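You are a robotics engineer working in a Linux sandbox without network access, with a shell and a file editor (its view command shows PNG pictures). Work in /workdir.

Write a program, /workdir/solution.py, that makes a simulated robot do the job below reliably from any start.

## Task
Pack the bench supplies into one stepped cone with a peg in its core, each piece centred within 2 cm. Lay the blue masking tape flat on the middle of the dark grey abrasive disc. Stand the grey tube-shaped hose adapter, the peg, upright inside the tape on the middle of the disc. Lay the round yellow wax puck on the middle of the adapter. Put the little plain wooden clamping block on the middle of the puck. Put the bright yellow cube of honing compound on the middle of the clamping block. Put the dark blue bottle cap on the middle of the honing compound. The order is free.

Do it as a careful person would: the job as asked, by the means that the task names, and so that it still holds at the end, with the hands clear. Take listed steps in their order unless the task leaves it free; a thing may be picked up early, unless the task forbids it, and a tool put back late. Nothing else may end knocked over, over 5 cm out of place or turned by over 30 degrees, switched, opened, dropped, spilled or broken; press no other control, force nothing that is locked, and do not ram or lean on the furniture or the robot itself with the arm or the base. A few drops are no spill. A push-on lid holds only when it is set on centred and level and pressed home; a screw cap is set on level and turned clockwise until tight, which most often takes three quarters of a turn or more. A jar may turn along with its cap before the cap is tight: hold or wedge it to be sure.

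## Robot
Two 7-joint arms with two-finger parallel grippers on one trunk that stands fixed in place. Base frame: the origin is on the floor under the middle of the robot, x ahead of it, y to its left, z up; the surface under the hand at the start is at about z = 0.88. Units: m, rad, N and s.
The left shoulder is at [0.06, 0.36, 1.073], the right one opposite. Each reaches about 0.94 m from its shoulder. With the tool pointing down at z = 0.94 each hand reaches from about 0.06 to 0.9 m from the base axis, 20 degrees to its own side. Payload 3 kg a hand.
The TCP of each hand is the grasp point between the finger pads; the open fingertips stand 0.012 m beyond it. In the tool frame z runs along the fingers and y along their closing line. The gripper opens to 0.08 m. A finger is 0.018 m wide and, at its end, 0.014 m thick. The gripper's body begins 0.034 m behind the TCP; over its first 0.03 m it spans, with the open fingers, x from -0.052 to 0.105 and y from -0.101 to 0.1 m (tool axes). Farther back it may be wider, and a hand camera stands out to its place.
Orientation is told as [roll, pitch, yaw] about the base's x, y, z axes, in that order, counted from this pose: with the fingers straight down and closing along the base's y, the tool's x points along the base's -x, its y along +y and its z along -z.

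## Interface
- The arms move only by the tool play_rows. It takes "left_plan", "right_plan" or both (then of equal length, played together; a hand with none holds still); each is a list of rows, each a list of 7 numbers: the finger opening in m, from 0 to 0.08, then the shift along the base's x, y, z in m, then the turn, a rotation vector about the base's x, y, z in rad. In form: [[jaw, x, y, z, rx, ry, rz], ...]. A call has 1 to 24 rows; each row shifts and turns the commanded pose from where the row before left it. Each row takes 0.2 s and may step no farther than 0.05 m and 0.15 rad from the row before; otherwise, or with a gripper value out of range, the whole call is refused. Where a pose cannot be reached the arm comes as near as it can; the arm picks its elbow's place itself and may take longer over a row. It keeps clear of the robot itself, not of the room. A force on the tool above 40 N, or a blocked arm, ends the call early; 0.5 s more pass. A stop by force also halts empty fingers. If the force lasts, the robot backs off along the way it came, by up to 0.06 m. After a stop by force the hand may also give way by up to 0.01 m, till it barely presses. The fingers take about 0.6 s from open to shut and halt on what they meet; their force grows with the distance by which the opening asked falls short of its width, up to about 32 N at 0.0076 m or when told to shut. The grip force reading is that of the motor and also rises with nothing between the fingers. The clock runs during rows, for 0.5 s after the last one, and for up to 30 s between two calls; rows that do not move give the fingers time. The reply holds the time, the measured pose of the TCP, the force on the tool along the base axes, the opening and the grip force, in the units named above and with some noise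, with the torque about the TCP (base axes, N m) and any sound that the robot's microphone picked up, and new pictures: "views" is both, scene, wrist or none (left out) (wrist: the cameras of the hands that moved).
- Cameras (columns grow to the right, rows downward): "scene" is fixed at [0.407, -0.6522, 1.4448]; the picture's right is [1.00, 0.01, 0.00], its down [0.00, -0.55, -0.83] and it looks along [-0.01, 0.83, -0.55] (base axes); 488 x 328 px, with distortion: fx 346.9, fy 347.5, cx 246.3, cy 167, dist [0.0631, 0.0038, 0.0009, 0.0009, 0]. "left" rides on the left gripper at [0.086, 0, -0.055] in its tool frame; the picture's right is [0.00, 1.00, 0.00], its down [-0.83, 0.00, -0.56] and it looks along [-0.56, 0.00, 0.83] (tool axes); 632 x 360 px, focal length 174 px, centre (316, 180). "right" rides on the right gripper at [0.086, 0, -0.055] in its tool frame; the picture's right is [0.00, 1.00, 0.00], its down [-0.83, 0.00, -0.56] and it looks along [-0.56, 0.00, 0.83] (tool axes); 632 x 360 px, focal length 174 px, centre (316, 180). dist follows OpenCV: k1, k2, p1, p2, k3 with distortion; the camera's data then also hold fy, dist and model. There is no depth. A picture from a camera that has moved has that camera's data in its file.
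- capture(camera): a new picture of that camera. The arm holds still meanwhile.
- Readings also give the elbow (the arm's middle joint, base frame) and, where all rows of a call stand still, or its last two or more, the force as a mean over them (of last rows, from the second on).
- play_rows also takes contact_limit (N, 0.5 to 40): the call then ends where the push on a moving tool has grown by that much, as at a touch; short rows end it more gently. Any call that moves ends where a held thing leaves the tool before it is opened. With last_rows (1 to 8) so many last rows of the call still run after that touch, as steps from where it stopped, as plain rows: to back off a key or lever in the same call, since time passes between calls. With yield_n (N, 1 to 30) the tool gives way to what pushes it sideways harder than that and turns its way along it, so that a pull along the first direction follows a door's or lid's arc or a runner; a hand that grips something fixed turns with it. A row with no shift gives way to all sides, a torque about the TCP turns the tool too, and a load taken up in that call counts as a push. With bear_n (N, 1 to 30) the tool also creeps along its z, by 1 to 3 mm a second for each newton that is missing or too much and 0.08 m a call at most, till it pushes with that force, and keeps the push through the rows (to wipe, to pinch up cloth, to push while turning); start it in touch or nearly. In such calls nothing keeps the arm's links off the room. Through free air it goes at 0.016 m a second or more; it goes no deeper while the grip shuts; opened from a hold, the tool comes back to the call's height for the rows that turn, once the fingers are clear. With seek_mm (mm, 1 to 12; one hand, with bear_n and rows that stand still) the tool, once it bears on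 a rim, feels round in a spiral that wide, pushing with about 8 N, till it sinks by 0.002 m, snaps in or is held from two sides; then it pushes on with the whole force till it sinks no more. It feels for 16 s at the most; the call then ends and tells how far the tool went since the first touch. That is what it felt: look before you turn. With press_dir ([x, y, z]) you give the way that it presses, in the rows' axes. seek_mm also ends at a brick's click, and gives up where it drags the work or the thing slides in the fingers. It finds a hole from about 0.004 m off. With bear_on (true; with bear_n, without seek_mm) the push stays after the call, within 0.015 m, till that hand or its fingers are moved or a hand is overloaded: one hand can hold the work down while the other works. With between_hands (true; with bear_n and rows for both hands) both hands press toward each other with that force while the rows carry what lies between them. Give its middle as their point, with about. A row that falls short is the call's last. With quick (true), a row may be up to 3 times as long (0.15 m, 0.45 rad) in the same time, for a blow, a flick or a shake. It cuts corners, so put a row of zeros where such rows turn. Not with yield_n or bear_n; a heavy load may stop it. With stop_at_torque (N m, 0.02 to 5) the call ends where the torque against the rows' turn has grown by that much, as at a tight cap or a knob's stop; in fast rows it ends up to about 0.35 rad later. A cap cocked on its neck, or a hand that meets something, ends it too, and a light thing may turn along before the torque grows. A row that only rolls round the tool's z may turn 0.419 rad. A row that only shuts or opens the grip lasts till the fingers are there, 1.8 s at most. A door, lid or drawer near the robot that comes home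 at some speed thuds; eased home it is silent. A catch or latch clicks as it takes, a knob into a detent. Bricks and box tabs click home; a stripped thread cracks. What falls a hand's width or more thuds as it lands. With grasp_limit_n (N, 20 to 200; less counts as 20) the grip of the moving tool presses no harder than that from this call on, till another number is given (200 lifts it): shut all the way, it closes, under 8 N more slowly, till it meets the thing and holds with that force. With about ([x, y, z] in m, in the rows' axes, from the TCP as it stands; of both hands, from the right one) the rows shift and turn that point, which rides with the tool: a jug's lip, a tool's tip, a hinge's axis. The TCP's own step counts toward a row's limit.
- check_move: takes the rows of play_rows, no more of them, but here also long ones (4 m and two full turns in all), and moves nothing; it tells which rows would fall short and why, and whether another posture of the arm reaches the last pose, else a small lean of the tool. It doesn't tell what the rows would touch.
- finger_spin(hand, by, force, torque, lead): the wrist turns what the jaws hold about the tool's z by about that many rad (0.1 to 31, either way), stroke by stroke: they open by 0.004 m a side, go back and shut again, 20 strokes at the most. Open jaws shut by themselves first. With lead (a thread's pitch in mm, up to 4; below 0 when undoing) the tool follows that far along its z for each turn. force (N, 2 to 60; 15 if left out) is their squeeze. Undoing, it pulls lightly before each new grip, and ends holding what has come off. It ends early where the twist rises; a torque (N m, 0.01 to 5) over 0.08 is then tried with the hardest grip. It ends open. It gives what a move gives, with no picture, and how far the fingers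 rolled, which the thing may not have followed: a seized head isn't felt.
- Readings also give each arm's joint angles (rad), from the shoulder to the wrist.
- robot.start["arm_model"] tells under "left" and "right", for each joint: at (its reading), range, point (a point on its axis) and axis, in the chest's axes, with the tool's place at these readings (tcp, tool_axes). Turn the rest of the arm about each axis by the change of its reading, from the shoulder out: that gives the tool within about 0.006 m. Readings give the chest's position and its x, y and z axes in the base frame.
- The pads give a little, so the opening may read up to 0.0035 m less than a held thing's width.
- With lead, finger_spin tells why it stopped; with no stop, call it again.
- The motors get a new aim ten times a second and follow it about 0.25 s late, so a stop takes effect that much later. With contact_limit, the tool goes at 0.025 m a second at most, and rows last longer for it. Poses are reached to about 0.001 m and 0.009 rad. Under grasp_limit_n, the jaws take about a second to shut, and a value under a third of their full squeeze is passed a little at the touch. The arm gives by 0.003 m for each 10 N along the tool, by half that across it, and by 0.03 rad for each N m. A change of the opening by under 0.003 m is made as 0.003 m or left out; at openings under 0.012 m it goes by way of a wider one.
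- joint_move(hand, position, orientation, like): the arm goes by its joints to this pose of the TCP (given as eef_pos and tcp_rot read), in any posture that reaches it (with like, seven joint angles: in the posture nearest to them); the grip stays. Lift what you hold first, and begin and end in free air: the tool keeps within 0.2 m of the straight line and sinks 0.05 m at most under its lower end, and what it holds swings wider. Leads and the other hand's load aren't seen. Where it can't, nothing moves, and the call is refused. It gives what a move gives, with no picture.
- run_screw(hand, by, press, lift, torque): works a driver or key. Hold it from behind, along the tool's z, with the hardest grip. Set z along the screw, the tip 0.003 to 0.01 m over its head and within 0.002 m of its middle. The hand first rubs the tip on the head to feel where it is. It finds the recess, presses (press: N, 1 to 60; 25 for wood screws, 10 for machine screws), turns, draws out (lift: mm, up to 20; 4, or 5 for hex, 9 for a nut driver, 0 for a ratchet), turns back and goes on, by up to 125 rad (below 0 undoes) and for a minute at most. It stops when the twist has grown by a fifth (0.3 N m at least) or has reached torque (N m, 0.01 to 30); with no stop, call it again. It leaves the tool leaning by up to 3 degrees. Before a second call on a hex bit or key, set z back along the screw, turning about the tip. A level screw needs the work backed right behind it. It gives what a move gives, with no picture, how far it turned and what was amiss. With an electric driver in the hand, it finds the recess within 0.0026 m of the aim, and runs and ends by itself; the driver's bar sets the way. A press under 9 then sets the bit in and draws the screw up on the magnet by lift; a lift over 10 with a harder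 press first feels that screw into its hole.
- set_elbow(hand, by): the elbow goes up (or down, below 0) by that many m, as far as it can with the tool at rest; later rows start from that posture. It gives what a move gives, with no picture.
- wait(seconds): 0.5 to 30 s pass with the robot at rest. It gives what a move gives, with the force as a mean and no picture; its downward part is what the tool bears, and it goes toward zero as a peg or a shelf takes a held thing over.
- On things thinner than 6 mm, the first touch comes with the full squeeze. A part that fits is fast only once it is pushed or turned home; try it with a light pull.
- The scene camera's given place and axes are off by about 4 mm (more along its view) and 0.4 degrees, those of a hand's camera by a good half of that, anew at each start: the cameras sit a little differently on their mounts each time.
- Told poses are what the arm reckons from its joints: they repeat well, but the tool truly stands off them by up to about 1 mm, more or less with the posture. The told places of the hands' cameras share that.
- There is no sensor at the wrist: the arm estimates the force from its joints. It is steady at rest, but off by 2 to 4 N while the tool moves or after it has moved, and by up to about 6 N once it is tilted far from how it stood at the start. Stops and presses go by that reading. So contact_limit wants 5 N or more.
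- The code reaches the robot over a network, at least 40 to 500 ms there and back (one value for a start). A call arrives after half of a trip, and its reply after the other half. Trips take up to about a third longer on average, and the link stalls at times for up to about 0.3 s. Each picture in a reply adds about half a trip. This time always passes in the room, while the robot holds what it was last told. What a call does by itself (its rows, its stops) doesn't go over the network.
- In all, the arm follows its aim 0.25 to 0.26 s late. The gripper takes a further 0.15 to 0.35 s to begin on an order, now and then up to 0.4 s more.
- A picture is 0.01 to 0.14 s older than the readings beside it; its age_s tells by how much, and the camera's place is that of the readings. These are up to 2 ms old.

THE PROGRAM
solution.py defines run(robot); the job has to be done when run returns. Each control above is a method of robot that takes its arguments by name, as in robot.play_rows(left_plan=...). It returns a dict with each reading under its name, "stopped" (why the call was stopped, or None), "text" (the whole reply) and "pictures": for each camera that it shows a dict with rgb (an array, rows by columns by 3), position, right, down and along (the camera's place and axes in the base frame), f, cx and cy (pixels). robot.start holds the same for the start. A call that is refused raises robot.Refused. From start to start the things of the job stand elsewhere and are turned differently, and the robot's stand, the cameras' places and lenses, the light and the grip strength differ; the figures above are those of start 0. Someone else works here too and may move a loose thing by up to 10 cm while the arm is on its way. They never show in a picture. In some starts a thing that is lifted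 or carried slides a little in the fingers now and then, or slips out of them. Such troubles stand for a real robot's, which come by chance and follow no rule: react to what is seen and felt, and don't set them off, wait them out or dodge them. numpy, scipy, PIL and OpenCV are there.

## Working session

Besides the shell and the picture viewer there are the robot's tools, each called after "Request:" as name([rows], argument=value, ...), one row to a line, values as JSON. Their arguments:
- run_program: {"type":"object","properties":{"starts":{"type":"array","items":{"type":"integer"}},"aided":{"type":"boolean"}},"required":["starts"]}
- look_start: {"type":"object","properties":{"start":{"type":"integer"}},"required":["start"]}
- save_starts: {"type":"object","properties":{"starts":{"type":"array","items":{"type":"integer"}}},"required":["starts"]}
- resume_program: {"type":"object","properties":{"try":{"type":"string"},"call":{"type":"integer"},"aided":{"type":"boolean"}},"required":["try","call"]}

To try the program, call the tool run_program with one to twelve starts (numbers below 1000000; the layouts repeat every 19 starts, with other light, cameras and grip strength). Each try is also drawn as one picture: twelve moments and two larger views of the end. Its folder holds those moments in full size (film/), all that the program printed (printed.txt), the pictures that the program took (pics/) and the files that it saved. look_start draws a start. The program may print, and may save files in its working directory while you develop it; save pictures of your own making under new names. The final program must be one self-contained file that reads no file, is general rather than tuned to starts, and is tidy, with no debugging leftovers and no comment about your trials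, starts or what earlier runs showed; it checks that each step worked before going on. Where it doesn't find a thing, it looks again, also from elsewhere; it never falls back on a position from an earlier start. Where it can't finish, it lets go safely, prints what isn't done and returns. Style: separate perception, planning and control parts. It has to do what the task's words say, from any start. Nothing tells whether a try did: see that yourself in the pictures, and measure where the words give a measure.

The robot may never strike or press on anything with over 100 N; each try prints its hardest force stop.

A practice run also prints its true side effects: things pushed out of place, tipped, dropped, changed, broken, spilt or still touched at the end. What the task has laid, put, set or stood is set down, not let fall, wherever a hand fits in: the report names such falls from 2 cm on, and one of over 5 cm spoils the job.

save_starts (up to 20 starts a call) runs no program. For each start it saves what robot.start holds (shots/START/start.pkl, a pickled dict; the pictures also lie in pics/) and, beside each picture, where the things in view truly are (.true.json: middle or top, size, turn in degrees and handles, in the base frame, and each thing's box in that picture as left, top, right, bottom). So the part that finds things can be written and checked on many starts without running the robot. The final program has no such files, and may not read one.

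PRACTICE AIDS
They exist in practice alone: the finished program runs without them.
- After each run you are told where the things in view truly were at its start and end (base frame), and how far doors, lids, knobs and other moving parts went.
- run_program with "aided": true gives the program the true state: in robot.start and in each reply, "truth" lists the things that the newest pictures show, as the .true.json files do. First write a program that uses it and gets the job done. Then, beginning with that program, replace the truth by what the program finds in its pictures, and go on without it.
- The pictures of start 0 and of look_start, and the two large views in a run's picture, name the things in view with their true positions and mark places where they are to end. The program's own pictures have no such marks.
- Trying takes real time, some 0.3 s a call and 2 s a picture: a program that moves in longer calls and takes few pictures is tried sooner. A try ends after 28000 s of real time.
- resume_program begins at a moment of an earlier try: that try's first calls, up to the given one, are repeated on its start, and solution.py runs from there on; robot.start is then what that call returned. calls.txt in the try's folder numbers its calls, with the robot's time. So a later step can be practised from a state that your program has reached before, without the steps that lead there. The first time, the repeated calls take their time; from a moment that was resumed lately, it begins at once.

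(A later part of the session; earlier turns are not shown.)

Request:
run_program(starts=[900000,900001,900002,900003,900004,900005,900006])

```text
start 900000: the program ran to its end; ended at 327 s after 166 calls; force stops 0; side effects: none; picture: runs/033_start900000/film.png
truly, at the start (base frame, m): masking tape middle [0.508, 0.29, 0.892], turned 179.0 degrees; abrasive disc middle [0.382, -0.025, 0.884], turned 93.0 degrees; hose adapter middle [0.462, 0.463, 0.925], turned -141.0 degrees; beeswax puck middle [0.451, -0.159, 0.891], turned 79.0 degrees; clamping block middle [0.624, -0.123, 0.893], turned 0.0 degrees; honing compound middle [0.435, -0.29, 0.893], turned 21.0 degrees; lid middle [0.53, -0.315, 0.888], turned -90.0 degrees; worn carbide insert middle [0.629, 0.22, 0.954], turned -108.0 degrees; helical cutterhead middle [0.629, 0.23, 0.923], turned -90.0 degrees; walnut panel middle [0.659, -0.275, 0.889], turned -90.0 degrees; cutterhead cradle middle [0.629, 0.22, 0.903], turned -90.0 degrees; carbide insert middle [0.612, -0.02, 0.885], turned -81.0 degrees; sanding block middle [0.634, -0.435, 0.895], turned -5.0 degrees; carbide insert middle [0.636, -0.02, 0.885], turned -63.0 degrees; insert tray middle [0.624, 0.0, 0.888], turned -90.0 degrees; brass brush middle [0.711, 0.219, 0.889], turned -87.0 degrees
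truly, at the end (base frame, m): masking tape middle [0.381, -0.025, 0.901], turned 151.0 degrees; abrasive disc middle [0.382, -0.025, 0.884], turned 93.0 degrees; hose adapter middle [0.382, -0.025, 0.934], turned 160.0 degrees; beeswax puck middle [0.381, -0.026, 0.99], turned 49.0 degrees; clamping block middle [0.381, -0.026, 1.014], turned 30.0 degrees; honing compound middle [0.381, -0.026, 1.04], turned -38.0 degrees; lid middle [0.38, -0.025, 1.061], turned -60.0 degrees; beech blank middle [0.424, -0.515, 0.9], turned -85.0 degrees; wax tin lid middle [0.554, -0.535, 0.916], turned -90.0 degrees; wax tin middle [0.554, -0.535, 0.899], turned -90.0 degrees; waterstone middle [0.624, 0.51, 0.898], turned -90.0 degrees; wooden mallet middle [0.544, -0.695, 0.91], turned 2.0 degrees; sanding block middle [0.634, -0.435, 0.895], turned -5.0 degrees; bench chisel middle [0.709, 0.504, 0.891], turned 180.0 degrees
Taking the masking tape to the stack.
The masking tape has slid in the fingers.
Taking the hose adapter to the stack.
Taking the wax puck to the stack.
Taking the clamping block to the stack.
Taking the honing compound to the stack.
Taking the bottle cap to the stack.
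The stack is complete.

start 900001: the program ran to its end; ended at 340 s after 191 calls; force stops 0; side effects: none; picture: runs/033_start900001/film.png
truly, at the start (base frame, m): masking tape middle [0.384, 0.119, 0.892], turned -174.0 degrees; abrasive disc middle [0.464, -0.027, 0.884], turned -89.0 degrees; hose adapter middle [0.391, 0.406, 0.925], turned -163.0 degrees; beeswax puck middle [0.42, -0.265, 0.891], turned -96.0 degrees; clamping block middle [0.545, -0.246, 0.893], turned 75.0 degrees; honing compound middle [0.414, -0.38, 0.893], turned -36.0 degrees; lid middle [0.53, -0.313, 0.888], turned -90.0 degrees; worn carbide insert middle [0.629, 0.22, 0.954], turned -108.0 degrees; insert screw middle [0.629, 0.22, 0.951], turned -90.0 degrees; helical cutterhead middle [0.629, 0.23, 0.923], turned -90.0 degrees; cutterhead cradle middle [0.629, 0.22, 0.903], turned -90.0 degrees; brass brush middle [0.711, 0.219, 0.889], turned -87.0 degrees; bench dog middle [0.784, 0.27, 0.891], turned -10.0 degrees; bench dog middle [0.792, 0.109, 0.891], turned 5.0 degrees; carbide insert middle [0.636, 0.02, 0.885], turned -72.0 degrees; carbide insert middle [0.612, 0.02, 0.885], turned -90.0 degrees
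truly, at the end (base frame, m): masking tape middle [0.464, -0.028, 0.901], turned 178.0 degrees; abrasive disc middle [0.464, -0.027, 0.884], turned -89.0 degrees; hose adapter middle [0.465, -0.029, 0.934], turned 167.0 degrees; beeswax puck middle [0.463, -0.029, 0.99], turned -96.0 degrees; clamping block middle [0.463, -0.028, 1.014], turned 108.0 degrees; honing compound middle [0.463, -0.028, 1.04], turned -36.0 degrees; lid middle [0.462, -0.028, 1.061], turned -35.0 degrees; beech blank middle [0.424, -0.513, 0.9], turned -85.0 degrees; wax tin lid middle [0.554, -0.533, 0.916], turned -90.0 degrees; wax tin middle [0.554, -0.533, 0.899], turned -90.0 degrees; waterstone middle [0.624, 0.51, 0.898], turned -90.0 degrees; wooden mallet middle [0.544, -0.693, 0.91], turned 2.0 degrees; sanding block middle [0.634, -0.433, 0.895], turned -5.0 degrees; pine board middle [0.514, 0.89, 0.894], turned -90.0 degrees; bench chisel middle [0.709, 0.504, 0.891], turned 180.0 degrees
Taking the masking tape to the stack.
The masking tape has slid in the fingers.
Taking the hose adapter to the stack.
Taking the wax puck to the stack.
Taking the clamping block to the stack.
Setback: the clamping block is not where it was.
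Taking the clamping block to the stack.
Taking the honing compound to the stack.
Taking the bottle cap to the stack.
The stack is complete.

start 900002: the program ran to its end; ended at 285 s after 168 calls; force stops 0; side effects: none; picture: runs/033_start900002/film.png
truly, at the start (base frame, m): masking tape middle [0.349, 0.247, 0.892], turned -106.0 degrees; abrasive disc middle [0.39, 0.024, 0.884], turned 31.0 degrees; hose adapter middle [0.413, 0.547, 0.925], turned 164.0 degrees; beeswax puck middle [0.331, -0.144, 0.891], turned 179.0 degrees; clamping block middle [0.616, -0.071, 0.893], turned -19.0 degrees; honing compound middle [0.439, -0.341, 0.893], turned -80.0 degrees; lid middle [0.438, -0.23, 0.888], turned -90.0 degrees; walnut panel middle [0.567, -0.19, 0.889], turned -90.0 degrees; worn carbide insert middle [0.579, 0.27, 0.954], turned -108.0 degrees; sanding block middle [0.542, -0.35, 0.895], turned -5.0 degrees; helical cutterhead middle [0.579, 0.28, 0.923], turned -90.0 degrees; wax tin lid middle [0.462, -0.45, 0.916], turned -90.0 degrees; cutterhead cradle middle [0.579, 0.27, 0.903], turned -90.0 degrees; wax tin middle [0.462, -0.45, 0.899], turned -90.0 degrees; brass brush middle [0.661, 0.269, 0.889], turned -87.0 degrees; carbide insert middle [0.562, 0.03, 0.885], turned -81.0 degrees
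truly, at the end (base frame, m): masking tape middle [0.389, 0.024, 0.901], turned -107.0 degrees; abrasive disc middle [0.39, 0.024, 0.884], turned 31.0 degrees; hose adapter middle [0.389, 0.023, 0.934], turned 104.0 degrees; beeswax puck middle [0.389, 0.026, 0.99], turned 179.0 degrees; clamping block middle [0.389, 0.024, 1.014], turned -20.0 degrees; honing compound middle [0.39, 0.024, 1.04], turned -50.0 degrees; lid middle [0.391, 0.023, 1.061], turned -31.0 degrees; beech blank middle [0.332, -0.43, 0.9], turned -85.0 degrees; wax tin lid middle [0.462, -0.45, 0.916], turned -90.0 degrees; wax tin middle [0.462, -0.45, 0.899], turned -90.0 degrees; wooden mallet middle [0.452, -0.61, 0.91], turned 2.0 degrees; waterstone middle [0.574, 0.56, 0.898], turned -90.0 degrees; sanding block middle [0.542, -0.35, 0.895], turned -5.0 degrees; bench chisel middle [0.659, 0.554, 0.891], turned 180.0 degrees; helical cutterhead middle [0.579, 0.28, 0.923], turned -90.0 degrees; bench chisel middle [0.705, 0.554, 0.891], turned 178.0 degrees
Taking the masking tape to the stack.
Taking the hose adapter to the stack.
Taking the wax puck to the stack.
Taking the clamping block to the stack.
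Taking the honing compound to the stack.
Taking the bottle cap to the stack.
The stack is complete.

start 900003: the program ran to its end; ended at 275 s after 166 calls; force stops 0; side effects: none; picture: runs/033_start900003/film.png
truly, at the start (base frame, m): masking tape middle [0.5, 0.208, 0.892], turned -64.0 degrees; abrasive disc middle [0.413, -0.016, 0.884], turned -12.0 degrees; hose adapter middle [0.495, 0.348, 0.925], turned 157.0 degrees; beeswax puck middle [0.382, -0.185, 0.891], turned -89.0 degrees; clamping block middle [0.43, -0.266, 0.893], turned 82.0 degrees; honing compound middle [0.363, -0.326, 0.893], turned 118.0 degrees; lid middle [0.495, -0.28, 0.888], turned -90.0 degrees; worn carbide insert middle [0.629, 0.22, 0.954], turned -108.0 degrees; sanding block middle [0.6, -0.4, 0.895], turned -5.0 degrees; wax tin lid middle [0.52, -0.5, 0.916], turned -90.0 degrees; helical cutterhead middle [0.629, 0.23, 0.923], turned -90.0 degrees; walnut panel middle [0.625, -0.24, 0.889], turned -90.0 degrees; wax tin middle [0.52, -0.5, 0.899], turned -90.0 degrees; cutterhead cradle middle [0.629, 0.22, 0.903], turned -90.0 degrees; brass brush middle [0.711, 0.219, 0.889], turned -87.0 degrees; beech blank middle [0.39, -0.48, 0.9], turned -85.0 degrees
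truly, at the end (base frame, m): masking tape middle [0.41, -0.021, 0.901], turned -70.0 degrees; abrasive disc middle [0.411, -0.022, 0.884], turned -13.0 degrees; hose adapter middle [0.412, -0.023, 0.934], turned 128.0 degrees; beeswax puck middle [0.41, -0.021, 0.99], turned -89.0 degrees; clamping block middle [0.409, -0.022, 1.014], turned 112.0 degrees; honing compound middle [0.41, -0.023, 1.04], turned 116.0 degrees; lid middle [0.409, -0.022, 1.061], turned -56.0 degrees; beech blank middle [0.39, -0.48, 0.9], turned -85.0 degrees; wax tin lid middle [0.52, -0.5, 0.916], turned -90.0 degrees; wax tin middle [0.52, -0.5, 0.899], turned -90.0 degrees; wooden mallet middle [0.51, -0.66, 0.91], turned 2.0 degrees; waterstone middle [0.624, 0.51, 0.898], turned -90.0 degrees; sanding block middle [0.6, -0.4, 0.895], turned -5.0 degrees; bench chisel middle [0.709, 0.504, 0.891], turned 180.0 degrees
Taking the masking tape to the stack.
The masking tape has slid in the fingers.
Taking the hose adapter to the stack.
Taking the wax puck to the stack.
Taking the clamping block to the stack.
Taking the honing compound to the stack.
Taking the bottle cap to the stack.
The stack is complete.

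start 900004: the program ran to its end; ended at 295 s after 166 calls; force stops 0; side effects: none; picture: runs/033_start900004/film.png
truly, at the start (base frame, m): masking tape middle [0.393, 0.199, 0.892], turned 83.0 degrees; abrasive disc middle [0.486, 0.036, 0.884], turned -19.0 degrees; hose adapter middle [0.529, 0.513, 0.925], turned 178.0 degrees; beeswax puck middle [0.445, -0.144, 0.891], turned -46.0 degrees; clamping block middle [0.545, -0.168, 0.893], turned 140.0 degrees; honing compound middle [0.369, -0.335, 0.893], turned 157.0 degrees; lid middle [0.53, -0.239, 0.888], turned -90.0 degrees; sanding block middle [0.634, -0.359, 0.895], turned -5.0 degrees; worn carbide insert middle [0.629, 0.17, 0.954], turned -108.0 degrees; insert screw middle [0.629, 0.17, 0.951], turned -90.0 degrees; walnut panel middle [0.659, -0.199, 0.889], turned -90.0 degrees; wax tin lid middle [0.554, -0.459, 0.916], turned -90.0 degrees; helical cutterhead middle [0.629, 0.18, 0.923], turned -90.0 degrees; wax tin middle [0.554, -0.459, 0.899], turned -90.0 degrees; cutterhead cradle middle [0.629, 0.17, 0.903], turned -90.0 degrees; carbide insert middle [0.636, -0.07, 0.885], turned -63.0 degrees
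truly, at the end (base frame, m): masking tape middle [0.486, 0.035, 0.901], turned 83.0 degrees; abrasive disc middle [0.486, 0.036, 0.884], turned -19.0 degrees; hose adapter middle [0.487, 0.035, 0.934], turned 148.0 degrees; beeswax puck middle [0.485, 0.036, 0.99], turned -46.0 degrees; clamping block middle [0.484, 0.038, 1.014], turned 141.0 degrees; honing compound middle [0.485, 0.04, 1.04], turned -144.0 degrees; lid middle [0.484, 0.038, 1.061], turned -60.0 degrees; beech blank middle [0.424, -0.439, 0.9], turned -85.0 degrees; wax tin lid middle [0.554, -0.459, 0.916], turned -90.0 degrees; wax tin middle [0.554, -0.459, 0.899], turned -90.0 degrees; wooden mallet middle [0.544, -0.619, 0.91], turned 2.0 degrees; waterstone middle [0.624, 0.46, 0.898], turned -90.0 degrees; pine board middle [0.515, 0.84, 0.894], turned -90.0 degrees; sanding block middle [0.634, -0.359, 0.895], turned -5.0 degrees; low-angle block plane middle [0.684, 0.735, 0.906], turned -86.0 degrees; bench chisel middle [0.709, 0.454, 0.891], turned 180.0 degrees
Taking the masking tape to the stack.
Taking the hose adapter to the stack.
Taking the wax puck to the stack.
Taking the clamping block to the stack.
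Taking the honing compound to the stack.
Taking the bottle cap to the stack.
The stack is complete.

start 900005: the program ran to its end; ended at 285 s after 166 calls; force stops 0; side effects: none; picture: runs/033_start900005/film.png
truly, at the start (base frame, m): masking tape middle [0.563, 0.127, 0.892], turned 96.0 degrees; abrasive disc middle [0.456, -0.05, 0.884], turned 37.0 degrees; hose adapter middle [0.571, 0.519, 0.925], turned 100.0 degrees; beeswax puck middle [0.498, -0.231, 0.891], turned 56.0 degrees; clamping block middle [0.678, -0.131, 0.893], turned 136.0 degrees; honing compound middle [0.43, -0.405, 0.893], turned -131.0 degrees; lid middle [0.58, -0.312, 0.888], turned -90.0 degrees; worn carbide insert middle [0.679, 0.22, 0.954], turned -108.0 degrees; walnut panel middle [0.709, -0.272, 0.889], turned -90.0 degrees; sanding block middle [0.684, -0.432, 0.895], turned -5.0 degrees; helical cutterhead middle [0.679, 0.23, 0.923], turned -90.0 degrees; beech blank middle [0.474, -0.512, 0.9], turned -85.0 degrees; wax tin lid middle [0.604, -0.532, 0.916], turned -90.0 degrees; carbide insert middle [0.662, 0.02, 0.885], turned -90.0 degrees; wax tin middle [0.604, -0.532, 0.899], turned -90.0 degrees; cutterhead cradle middle [0.679, 0.22, 0.903], turned -90.0 degrees
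truly, at the end (base frame, m): masking tape middle [0.455, -0.049, 0.901], turned 97.0 degrees; abrasive disc middle [0.456, -0.05, 0.884], turned 37.0 degrees; hose adapter middle [0.456, -0.05, 0.934], turned 39.0 degrees; beeswax puck middle [0.455, -0.051, 0.99], turned 56.0 degrees; clamping block middle [0.456, -0.051, 1.014], turned 135.0 degrees; honing compound middle [0.456, -0.05, 1.04], turned -132.0 degrees; lid middle [0.454, -0.05, 1.061], turned -119.0 degrees; beech blank middle [0.474, -0.512, 0.9], turned -85.0 degrees; wax tin lid middle [0.604, -0.532, 0.916], turned -90.0 degrees; wax tin middle [0.604, -0.532, 0.899], turned -90.0 degrees; waterstone middle [0.674, 0.51, 0.898], turned -90.0 degrees; wooden mallet middle [0.594, -0.692, 0.91], turned 2.0 degrees; sanding block middle [0.684, -0.432, 0.895], turned -5.0 degrees
Taking the masking tape to the stack.
Taking the hose adapter to the stack.
Taking the wax puck to the stack.
Taking the clamping block to the stack.
Taking the honing compound to the stack.
Taking the bottle cap to the stack.
The stack is complete.

start 900006: the program ran to its end; ended at 337 s after 195 calls; force stops 0; side effects: none; picture: runs/033_start900006/film.png
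truly, at the start (base frame, m): masking tape middle [0.499, 0.296, 0.892], turned 10.0 degrees; abrasive disc middle [0.504, 0.0, 0.884], turned -90.0 degrees; hose adapter middle [0.505, 0.474, 0.925], turned 26.0 degrees; beeswax puck middle [0.482, -0.189, 0.891], turned -69.0 degrees; clamping block middle [0.506, -0.308, 0.893], turned 84.0 degrees; honing compound middle [0.375, -0.129, 0.893], turned -136.0 degrees; lid middle [0.584, -0.28, 0.888], turned -90.0 degrees; worn carbide insert middle [0.629, 0.22, 0.954], turned -108.0 degrees; helical cutterhead middle [0.629, 0.23, 0.923], turned -90.0 degrees; cutterhead cradle middle [0.629, 0.22, 0.903], turned -90.0 degrees; walnut panel middle [0.713, -0.24, 0.889], turned -90.0 degrees; brass brush middle [0.711, 0.219, 0.889], turned -87.0 degrees; carbide insert middle [0.612, -0.02, 0.885], turned -81.0 degrees; carbide insert middle [0.636, -0.02, 0.885], turned -63.0 degrees; bench dog middle [0.784, 0.269, 0.891], turned -10.0 degrees; insert tray middle [0.624, 0.0, 0.888], turned -90.0 degrees
truly, at the end (base frame, m): masking tape middle [0.503, 0.0, 0.901], turned -23.0 degrees; abrasive disc middle [0.504, 0.0, 0.884], turned -90.0 degrees; hose adapter middle [0.504, 0.001, 0.934], turned -4.0 degrees; beeswax puck middle [0.503, 0.0, 0.99], turned -60.0 degrees; clamping block middle [0.502, 0.0, 1.014], turned 113.0 degrees; honing compound middle [0.502, 0.001, 1.04], turned -136.0 degrees; lid middle [0.502, 0.0, 1.061], turned -60.0 degrees; beech blank middle [0.478, -0.48, 0.9], turned -85.0 degrees; wax tin lid middle [0.608, -0.5, 0.916], turned -90.0 degrees; wax tin middle [0.608, -0.5, 0.899], turned -90.0 degrees; waterstone middle [0.624, 0.51, 0.898], turned -90.0 degrees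; wooden mallet middle [0.598, -0.66, 0.91], turned 2.0 degrees
Taking the masking tape to the stack.
Setback: the masking tape is not where it was.
Taking the masking tape to the stack.
Taking the hose adapter to the stack.
Taking the wax puck to the stack.
The wax puck has slid in the fingers.
Taking the clamping block to the stack.
Taking the honing compound to the stack.
Taking the bottle cap to the stack.
The stack is complete.
```

Request:
run_program(starts=[900007,900008,900009,900010,900011,900012])

```text
start 900007: the program ran to its end; ended at 344 s after 164 calls; force stops 0; side effects: none; picture: runs/034_start900007/film.png
truly, at the start (base frame, m): masking tape middle [0.541, 0.23, 0.892], turned 167.0 degrees; abrasive disc middle [0.435, 0.047, 0.884], turned 103.0 degrees; hose adapter middle [0.576, 0.516, 0.925], turned 10.0 degrees; beeswax puck middle [0.452, -0.137, 0.891], turned 139.0 degrees; clamping block middle [0.597, -0.072, 0.893], turned -109.0 degrees; honing compound middle [0.497, -0.248, 0.893], turned 152.0 degrees; lid middle [0.58, -0.234, 0.888], turned -90.0 degrees; walnut panel middle [0.709, -0.194, 0.889], turned -90.0 degrees; sanding block middle [0.684, -0.354, 0.895], turned -5.0 degrees; wax tin lid middle [0.604, -0.454, 0.916], turned -90.0 degrees; wax tin middle [0.604, -0.454, 0.899], turned -90.0 degrees; beech blank middle [0.474, -0.434, 0.9], turned -85.0 degrees; carbide insert middle [0.662, -0.02, 0.885], turned -81.0 degrees; carbide insert middle [0.686, -0.02, 0.885], turned -63.0 degrees; insert tray middle [0.674, 0.0, 0.888], turned -90.0 degrees; worn carbide insert middle [0.679, 0.22, 0.954], turned -108.0 degrees
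truly, at the end (base frame, m): masking tape middle [0.434, 0.047, 0.901], turned 165.0 degrees; abrasive disc middle [0.435, 0.047, 0.884], turned 103.0 degrees; hose adapter middle [0.435, 0.046, 0.934], turned -50.0 degrees; beeswax puck middle [0.434, 0.047, 0.99], turned 139.0 degrees; clamping block middle [0.435, 0.046, 1.014], turned -107.0 degrees; honing compound middle [0.435, 0.046, 1.04], turned 155.0 degrees; lid middle [0.434, 0.046, 1.061], turned -60.0 degrees; beech blank middle [0.474, -0.434, 0.9], turned -85.0 degrees; wax tin lid middle [0.604, -0.454, 0.916], turned -90.0 degrees; wax tin middle [0.604, -0.454, 0.899], turned -90.0 degrees; wooden mallet middle [0.594, -0.614, 0.91], turned 2.0 degrees; waterstone middle [0.674, 0.51, 0.898], turned -90.0 degrees
Taking the masking tape to the stack.
Taking the hose adapter to the stack.
Taking the wax puck to the stack.
Taking the clamping block to the stack.
Taking the honing compound to the stack.
Taking the bottle cap to the stack.
The stack is complete.

start 900008: the program ran to its end; ended at 288 s after 164 calls; force stops 0; side effects: none; picture: runs/034_start900008/film.png
truly, at the start (base frame, m): masking tape middle [0.512, 0.126, 0.892], turned 112.0 degrees; abrasive disc middle [0.465, -0.087, 0.884], turned 171.0 degrees; hose adapter middle [0.462, 0.418, 0.925], turned -87.0 degrees; beeswax puck middle [0.581, -0.236, 0.891], turned -12.0 degrees; clamping block middle [0.623, -0.396, 0.893], turned -132.0 degrees; honing compound middle [0.473, -0.312, 0.893], turned -51.0 degrees; lid middle [0.63, -0.33, 0.888], turned -90.0 degrees; worn carbide insert middle [0.679, 0.17, 0.954], turned -108.0 degrees; helical cutterhead middle [0.679, 0.18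, 0.923], turned -90.0 degrees; cutterhead cradle middle [0.679, 0.17, 0.903], turned -90.0 degrees; brass brush middle [0.761, 0.169, 0.889], turned -87.0 degrees; bench dog middle [0.834, 0.219, 0.891], turned -10.0 degrees; carbide insert middle [0.662, -0.07, 0.885], turned -81.0 degrees; beech blank middle [0.524, -0.53, 0.9], turned -85.0 degrees; carbide insert middle [0.662, -0.03, 0.885], turned -90.0 degrees; carbide insert middle [0.686, -0.03, 0.885], turned -72.0 degrees
truly, at the end (base frame, m): masking tape middle [0.464, -0.087, 0.901], turned 112.0 degrees; abrasive disc middle [0.465, -0.087, 0.884], turned 171.0 degrees; hose adapter middle [0.464, -0.087, 0.934], turned -147.0 degrees; beeswax puck middle [0.463, -0.087, 0.99], turned -13.0 degrees; clamping block middle [0.464, -0.087, 1.014], turned -71.0 degrees; honing compound middle [0.464, -0.087, 1.04], turned -50.0 degrees; lid middle [0.463, -0.087, 1.061], turned -60.0 degrees; beech blank middle [0.524, -0.53, 0.9], turned -85.0 degrees; wax tin lid middle [0.654, -0.55, 0.916], turned -90.0 degrees; wax tin middle [0.654, -0.55, 0.899], turned -90.0 degrees; waterstone middle [0.674, 0.46, 0.898], turned -90.0 degrees
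Taking the masking tape to the stack.
Taking the hose adapter to the stack.
Taking the wax puck to the stack.
Taking the clamping block to the stack.
Taking the honing compound to the stack.
Taking the bottle cap to the stack.
The stack is complete.

start 900009: the program ran to its end; ended at 390 s after 191 calls; force stops 0; side effects: none; picture: runs/034_start900009/film.png
truly, at the start (base frame, m): masking tape middle [0.5, 0.159, 0.892], turned -90.0 degrees; abrasive disc middle [0.529, -0.004, 0.884], turned -16.0 degrees; hose adapter middle [0.506, 0.497, 0.925], turned 24.0 degrees; beeswax puck middle [0.446, -0.209, 0.891], turned -150.0 degrees; clamping block middle [0.814, -0.106, 0.893], turned 101.0 degrees; honing compound middle [0.421, -0.341, 0.893], turned -172.0 degrees; lid middle [0.58, -0.291, 0.888], turned -90.0 degrees; worn carbide insert middle [0.679, 0.27, 0.954], turned -108.0 degrees; helical cutterhead middle [0.679, 0.28, 0.923], turned -90.0 degrees; cutterhead cradle middle [0.679, 0.27, 0.903], turned -90.0 degrees; carbide insert middle [0.662, 0.07, 0.885], turned -90.0 degrees; carbide insert middle [0.686, 0.07, 0.885], turned -72.0 degrees; insert tray middle [0.674, 0.05, 0.888], turned -90.0 degrees; carbide insert middle [0.662, 0.03, 0.885], turned -81.0 degrees; carbide insert middle [0.686, 0.03, 0.885], turned -63.0 degrees; wax tin lid middle [0.604, -0.511, 0.916], turned -90.0 degrees
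truly, at the end (base frame, m): masking tape middle [0.529, -0.003, 0.901], turned -92.0 degrees; abrasive disc middle [0.529, -0.004, 0.884], turned -16.0 degrees; hose adapter middle [0.529, -0.003, 0.934], turned -6.0 degrees; beeswax puck middle [0.528, -0.005, 0.99], turned -148.0 degrees; clamping block middle [0.529, -0.005, 1.014], turned 130.0 degrees; honing compound middle [0.528, -0.004, 1.04], turned -51.0 degrees; lid middle [0.529, -0.003, 1.061], turned -61.0 degrees; beech blank middle [0.474, -0.491, 0.9], turned -85.0 degrees; wax tin lid middle [0.604, -0.511, 0.916], turned -90.0 degrees; wax tin middle [0.604, -0.511, 0.899], turned -90.0 degrees; waterstone middle [0.674, 0.56, 0.898], turned -90.0 degrees; wooden mallet middle [0.594, -0.671, 0.91], turned 2.0 degrees; sanding block middle [0.684, -0.411, 0.895], turned -5.0 degrees
Taking the masking tape to the stack.
Taking the hose adapter to the stack.
Taking the wax puck to the stack.
Setback: the wax puck is not where it was.
Taking the wax puck to the stack.
Taking the clamping block to the stack.
Taking the honing compound to the stack.
Taking the bottle cap to the stack.
The stack is complete.

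start 900010: the program ran to its end; ended at 285 s after 168 calls; force stops 0; side effects: none; picture: runs/034_start900010/film.png
truly, at the start (base frame, m): masking tape middle [0.391, 0.047, 0.892], turned -78.0 degrees; abrasive disc middle [0.486, -0.146, 0.884], turned 16.0 degrees; hose adapter middle [0.43, 0.387, 0.925], turned -97.0 degrees; beeswax puck middle [0.359, -0.445, 0.891], turned 112.0 degrees; clamping block middle [0.548, -0.317, 0.893], turned -42.0 degrees; honing compound middle [0.533, -0.513, 0.893], turned 28.0 degrees; lid middle [0.53, -0.402, 0.888], turned -90.0 degrees; walnut panel middle [0.659, -0.362, 0.889], turned -90.0 degrees; sanding block middle [0.634, -0.522, 0.895], turned -5.0 degrees; wax tin lid middle [0.554, -0.622, 0.916], turned -90.0 degrees; wax tin middle [0.554, -0.622, 0.899], turned -90.0 degrees; beech blank middle [0.424, -0.602, 0.9], turned -85.0 degrees; worn carbide insert middle [0.629, 0.17, 0.954], turned -108.0 degrees; carbide insert middle [0.612, -0.03, 0.885], turned -90.0 degrees; helical cutterhead middle [0.629, 0.18, 0.923], turned -90.0 degrees; carbide insert middle [0.612, -0.07, 0.885], turned -81.0 degrees
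truly, at the end (base frame, m): masking tape middle [0.486, -0.145, 0.901], turned -77.0 degrees; abrasive disc middle [0.486, -0.146, 0.884], turned 16.0 degrees; hose adapter middle [0.485, -0.146, 0.934], turned -127.0 degrees; beeswax puck middle [0.486, -0.145, 0.99], turned 112.0 degrees; clamping block middle [0.486, -0.146, 1.014], turned 17.0 degrees; honing compound middle [0.484, -0.145, 1.04], turned 120.0 degrees; lid middle [0.485, -0.145, 1.061], turned -60.0 degrees; beech blank middle [0.424, -0.602, 0.9], turned -85.0 degrees; wax tin lid middle [0.554, -0.622, 0.916], turned -90.0 degrees; wax tin middle [0.554, -0.622, 0.899], turned -90.0 degrees; waterstone middle [0.624, 0.46, 0.898], turned -90.0 degrees; sanding block middle [0.634, -0.522, 0.895], turned -5.0 degrees; wooden mallet middle [0.544, -0.782, 0.91], turned 2.0 degrees
Taking the masking tape to the stack.
Taking the hose adapter to the stack.
Taking the wax puck to the stack.
Taking the clamping block to the stack.
Taking the honing compound to the stack.
Taking the bottle cap to the stack.
The stack is complete.

start 900011: the program ran to its end; ended at 387 s after 187 calls; force stops 0; side effects: none; picture: runs/034_start900011/film.png
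truly, at the start (base frame, m): masking tape middle [0.469, 0.234, 0.892], turned 14.0 degrees; abrasive disc middle [0.45, 0.047, 0.884], turned -90.0 degrees; hose adapter middle [0.462, 0.4, 0.925], turned -14.0 degrees; beeswax puck middle [0.392, -0.128, 0.891], turned -52.0 degrees; clamping block middle [0.712, -0.071, 0.893], turned 19.0 degrees; honing compound middle [0.52, -0.067, 0.893], turned -3.0 degrees; lid middle [0.53, -0.233, 0.888], turned -90.0 degrees; worn carbide insert middle [0.629, 0.22, 0.954], turned -108.0 degrees; helical cutterhead middle [0.629, 0.23, 0.923], turned -90.0 degrees; cutterhead cradle middle [0.629, 0.22, 0.903], turned -90.0 degrees; walnut panel middle [0.659, -0.193, 0.889], turned -90.0 degrees; sanding block middle [0.634, -0.353, 0.895], turned -5.0 degrees; carbide insert middle [0.612, -0.02, 0.885], turned -81.0 degrees; carbide insert middle [0.636, -0.02, 0.885], turned -63.0 degrees; brass brush middle [0.711, 0.219, 0.889], turned -87.0 degrees; insert tray middle [0.624, 0.0, 0.888], turned -90.0 degrees
truly, at the end (base frame, m): masking tape middle [0.449, 0.048, 0.901], turned 12.0 degrees; abrasive disc middle [0.45, 0.047, 0.884], turned -90.0 degrees; hose adapter middle [0.45, 0.048, 0.934], turned -44.0 degrees; beeswax puck middle [0.449, 0.049, 0.99], turned -52.0 degrees; clamping block middle [0.45, 0.047, 1.014], turned -42.0 degrees; honing compound middle [0.45, 0.046, 1.04], turned -33.0 degrees; lid middle [0.448, 0.046, 1.061], turned -54.0 degrees; beech blank middle [0.424, -0.433, 0.9], turned -85.0 degrees; wax tin lid middle [0.554, -0.453, 0.916], turned -90.0 degrees; wax tin middle [0.554, -0.453, 0.899], turned -90.0 degrees; wooden mallet middle [0.544, -0.613, 0.91], turned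 2.0 degrees; waterstone middle [0.624, 0.51, 0.898], turned -90.0 degrees; pine board middle [0.515, 0.89, 0.894], turned -90.0 degrees; sanding block middle [0.634, -0.353, 0.895], turned -5.0 degrees; bench chisel middle [0.709, 0.504, 0.891], turned 180.0 degrees
Taking the masking tape to the stack.
Setback: the masking tape is not where it was.
Taking the masking tape to the stack.
Taking the hose adapter to the stack.
Taking the wax puck to the stack.
Taking the clamping block to the stack.
Taking the honing compound to the stack.
Taking the bottle cap to the stack.
The stack is complete.

start 900012: the program ran to its end; ended at 325 s after 166 calls; force stops 0; side effects: none; picture: runs/034_start900012/film.png
truly, at the start (base frame, m): masking tape middle [0.409, 0.249, 0.892], turned 88.0 degrees; abrasive disc middle [0.45, 0.11, 0.884], turned -90.0 degrees; hose adapter middle [0.523, 0.667, 0.925], turned 123.0 degrees; beeswax puck middle [0.384, -0.051, 0.891], turned 58.0 degrees; clamping block middle [0.554, -0.097, 0.893], turned 14.0 degrees; honing compound middle [0.455, -0.163, 0.893], turned 89.0 degrees; lid middle [0.53, -0.17, 0.888], turned -90.0 degrees; walnut panel middle [0.659, -0.13, 0.889], turned -90.0 degrees; sanding block middle [0.634, -0.29, 0.895], turned -5.0 degrees; carbide insert middle [0.636, -0.02, 0.885], turned -63.0 degrees; carbide insert middle [0.612, -0.02, 0.885], turned -81.0 degrees; worn carbide insert middle [0.629, 0.22, 0.954], turned -108.0 degrees; insert screw middle [0.629, 0.22, 0.951], turned -90.0 degrees; waterstone middle [0.624, 0.51, 0.898], turned -90.0 degrees; insert tray middle [0.624, 0.0, 0.888], turned -90.0 degrees; star wrench middle [0.74, 0.01, 0.889],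 turned -90.0 degrees
truly, at the end (base frame, m): masking tape middle [0.45, 0.109, 0.901], turned 88.0 degrees; abrasive disc middle [0.45, 0.11, 0.884], turned -90.0 degrees; hose adapter middle [0.45, 0.11, 0.934], turned 63.0 degrees; beeswax puck middle [0.449, 0.11, 0.99], turned 88.0 degrees; clamping block middle [0.448, 0.109, 1.014], turned 45.0 degrees; honing compound middle [0.45, 0.109, 1.04], turned 59.0 degrees; lid middle [0.449, 0.109, 1.061], turned -90.0 degrees; beech blank middle [0.424, -0.37, 0.9], turned -85.0 degrees; wax tin lid middle [0.554, -0.39, 0.916], turned -90.0 degrees; wooden mallet middle [0.544, -0.55, 0.91], turned 2.0 degrees; wax tin middle [0.554, -0.39, 0.899], turned -90.0 degrees; waterstone middle [0.624, 0.51, 0.898], turned -90.0 degrees; pine board middle [0.515, 0.89, 0.894], turned -90.0 degrees; bench chisel middle [0.709, 0.504, 0.891], turned 180.0 degrees
Taking the masking tape to the stack.
Taking the hose adapter to the stack.
Taking the wax puck to the stack.
Taking the clamping block to the stack.
Taking the honing compound to the stack.
Taking the bottle cap to the stack.
The stack is complete.
```

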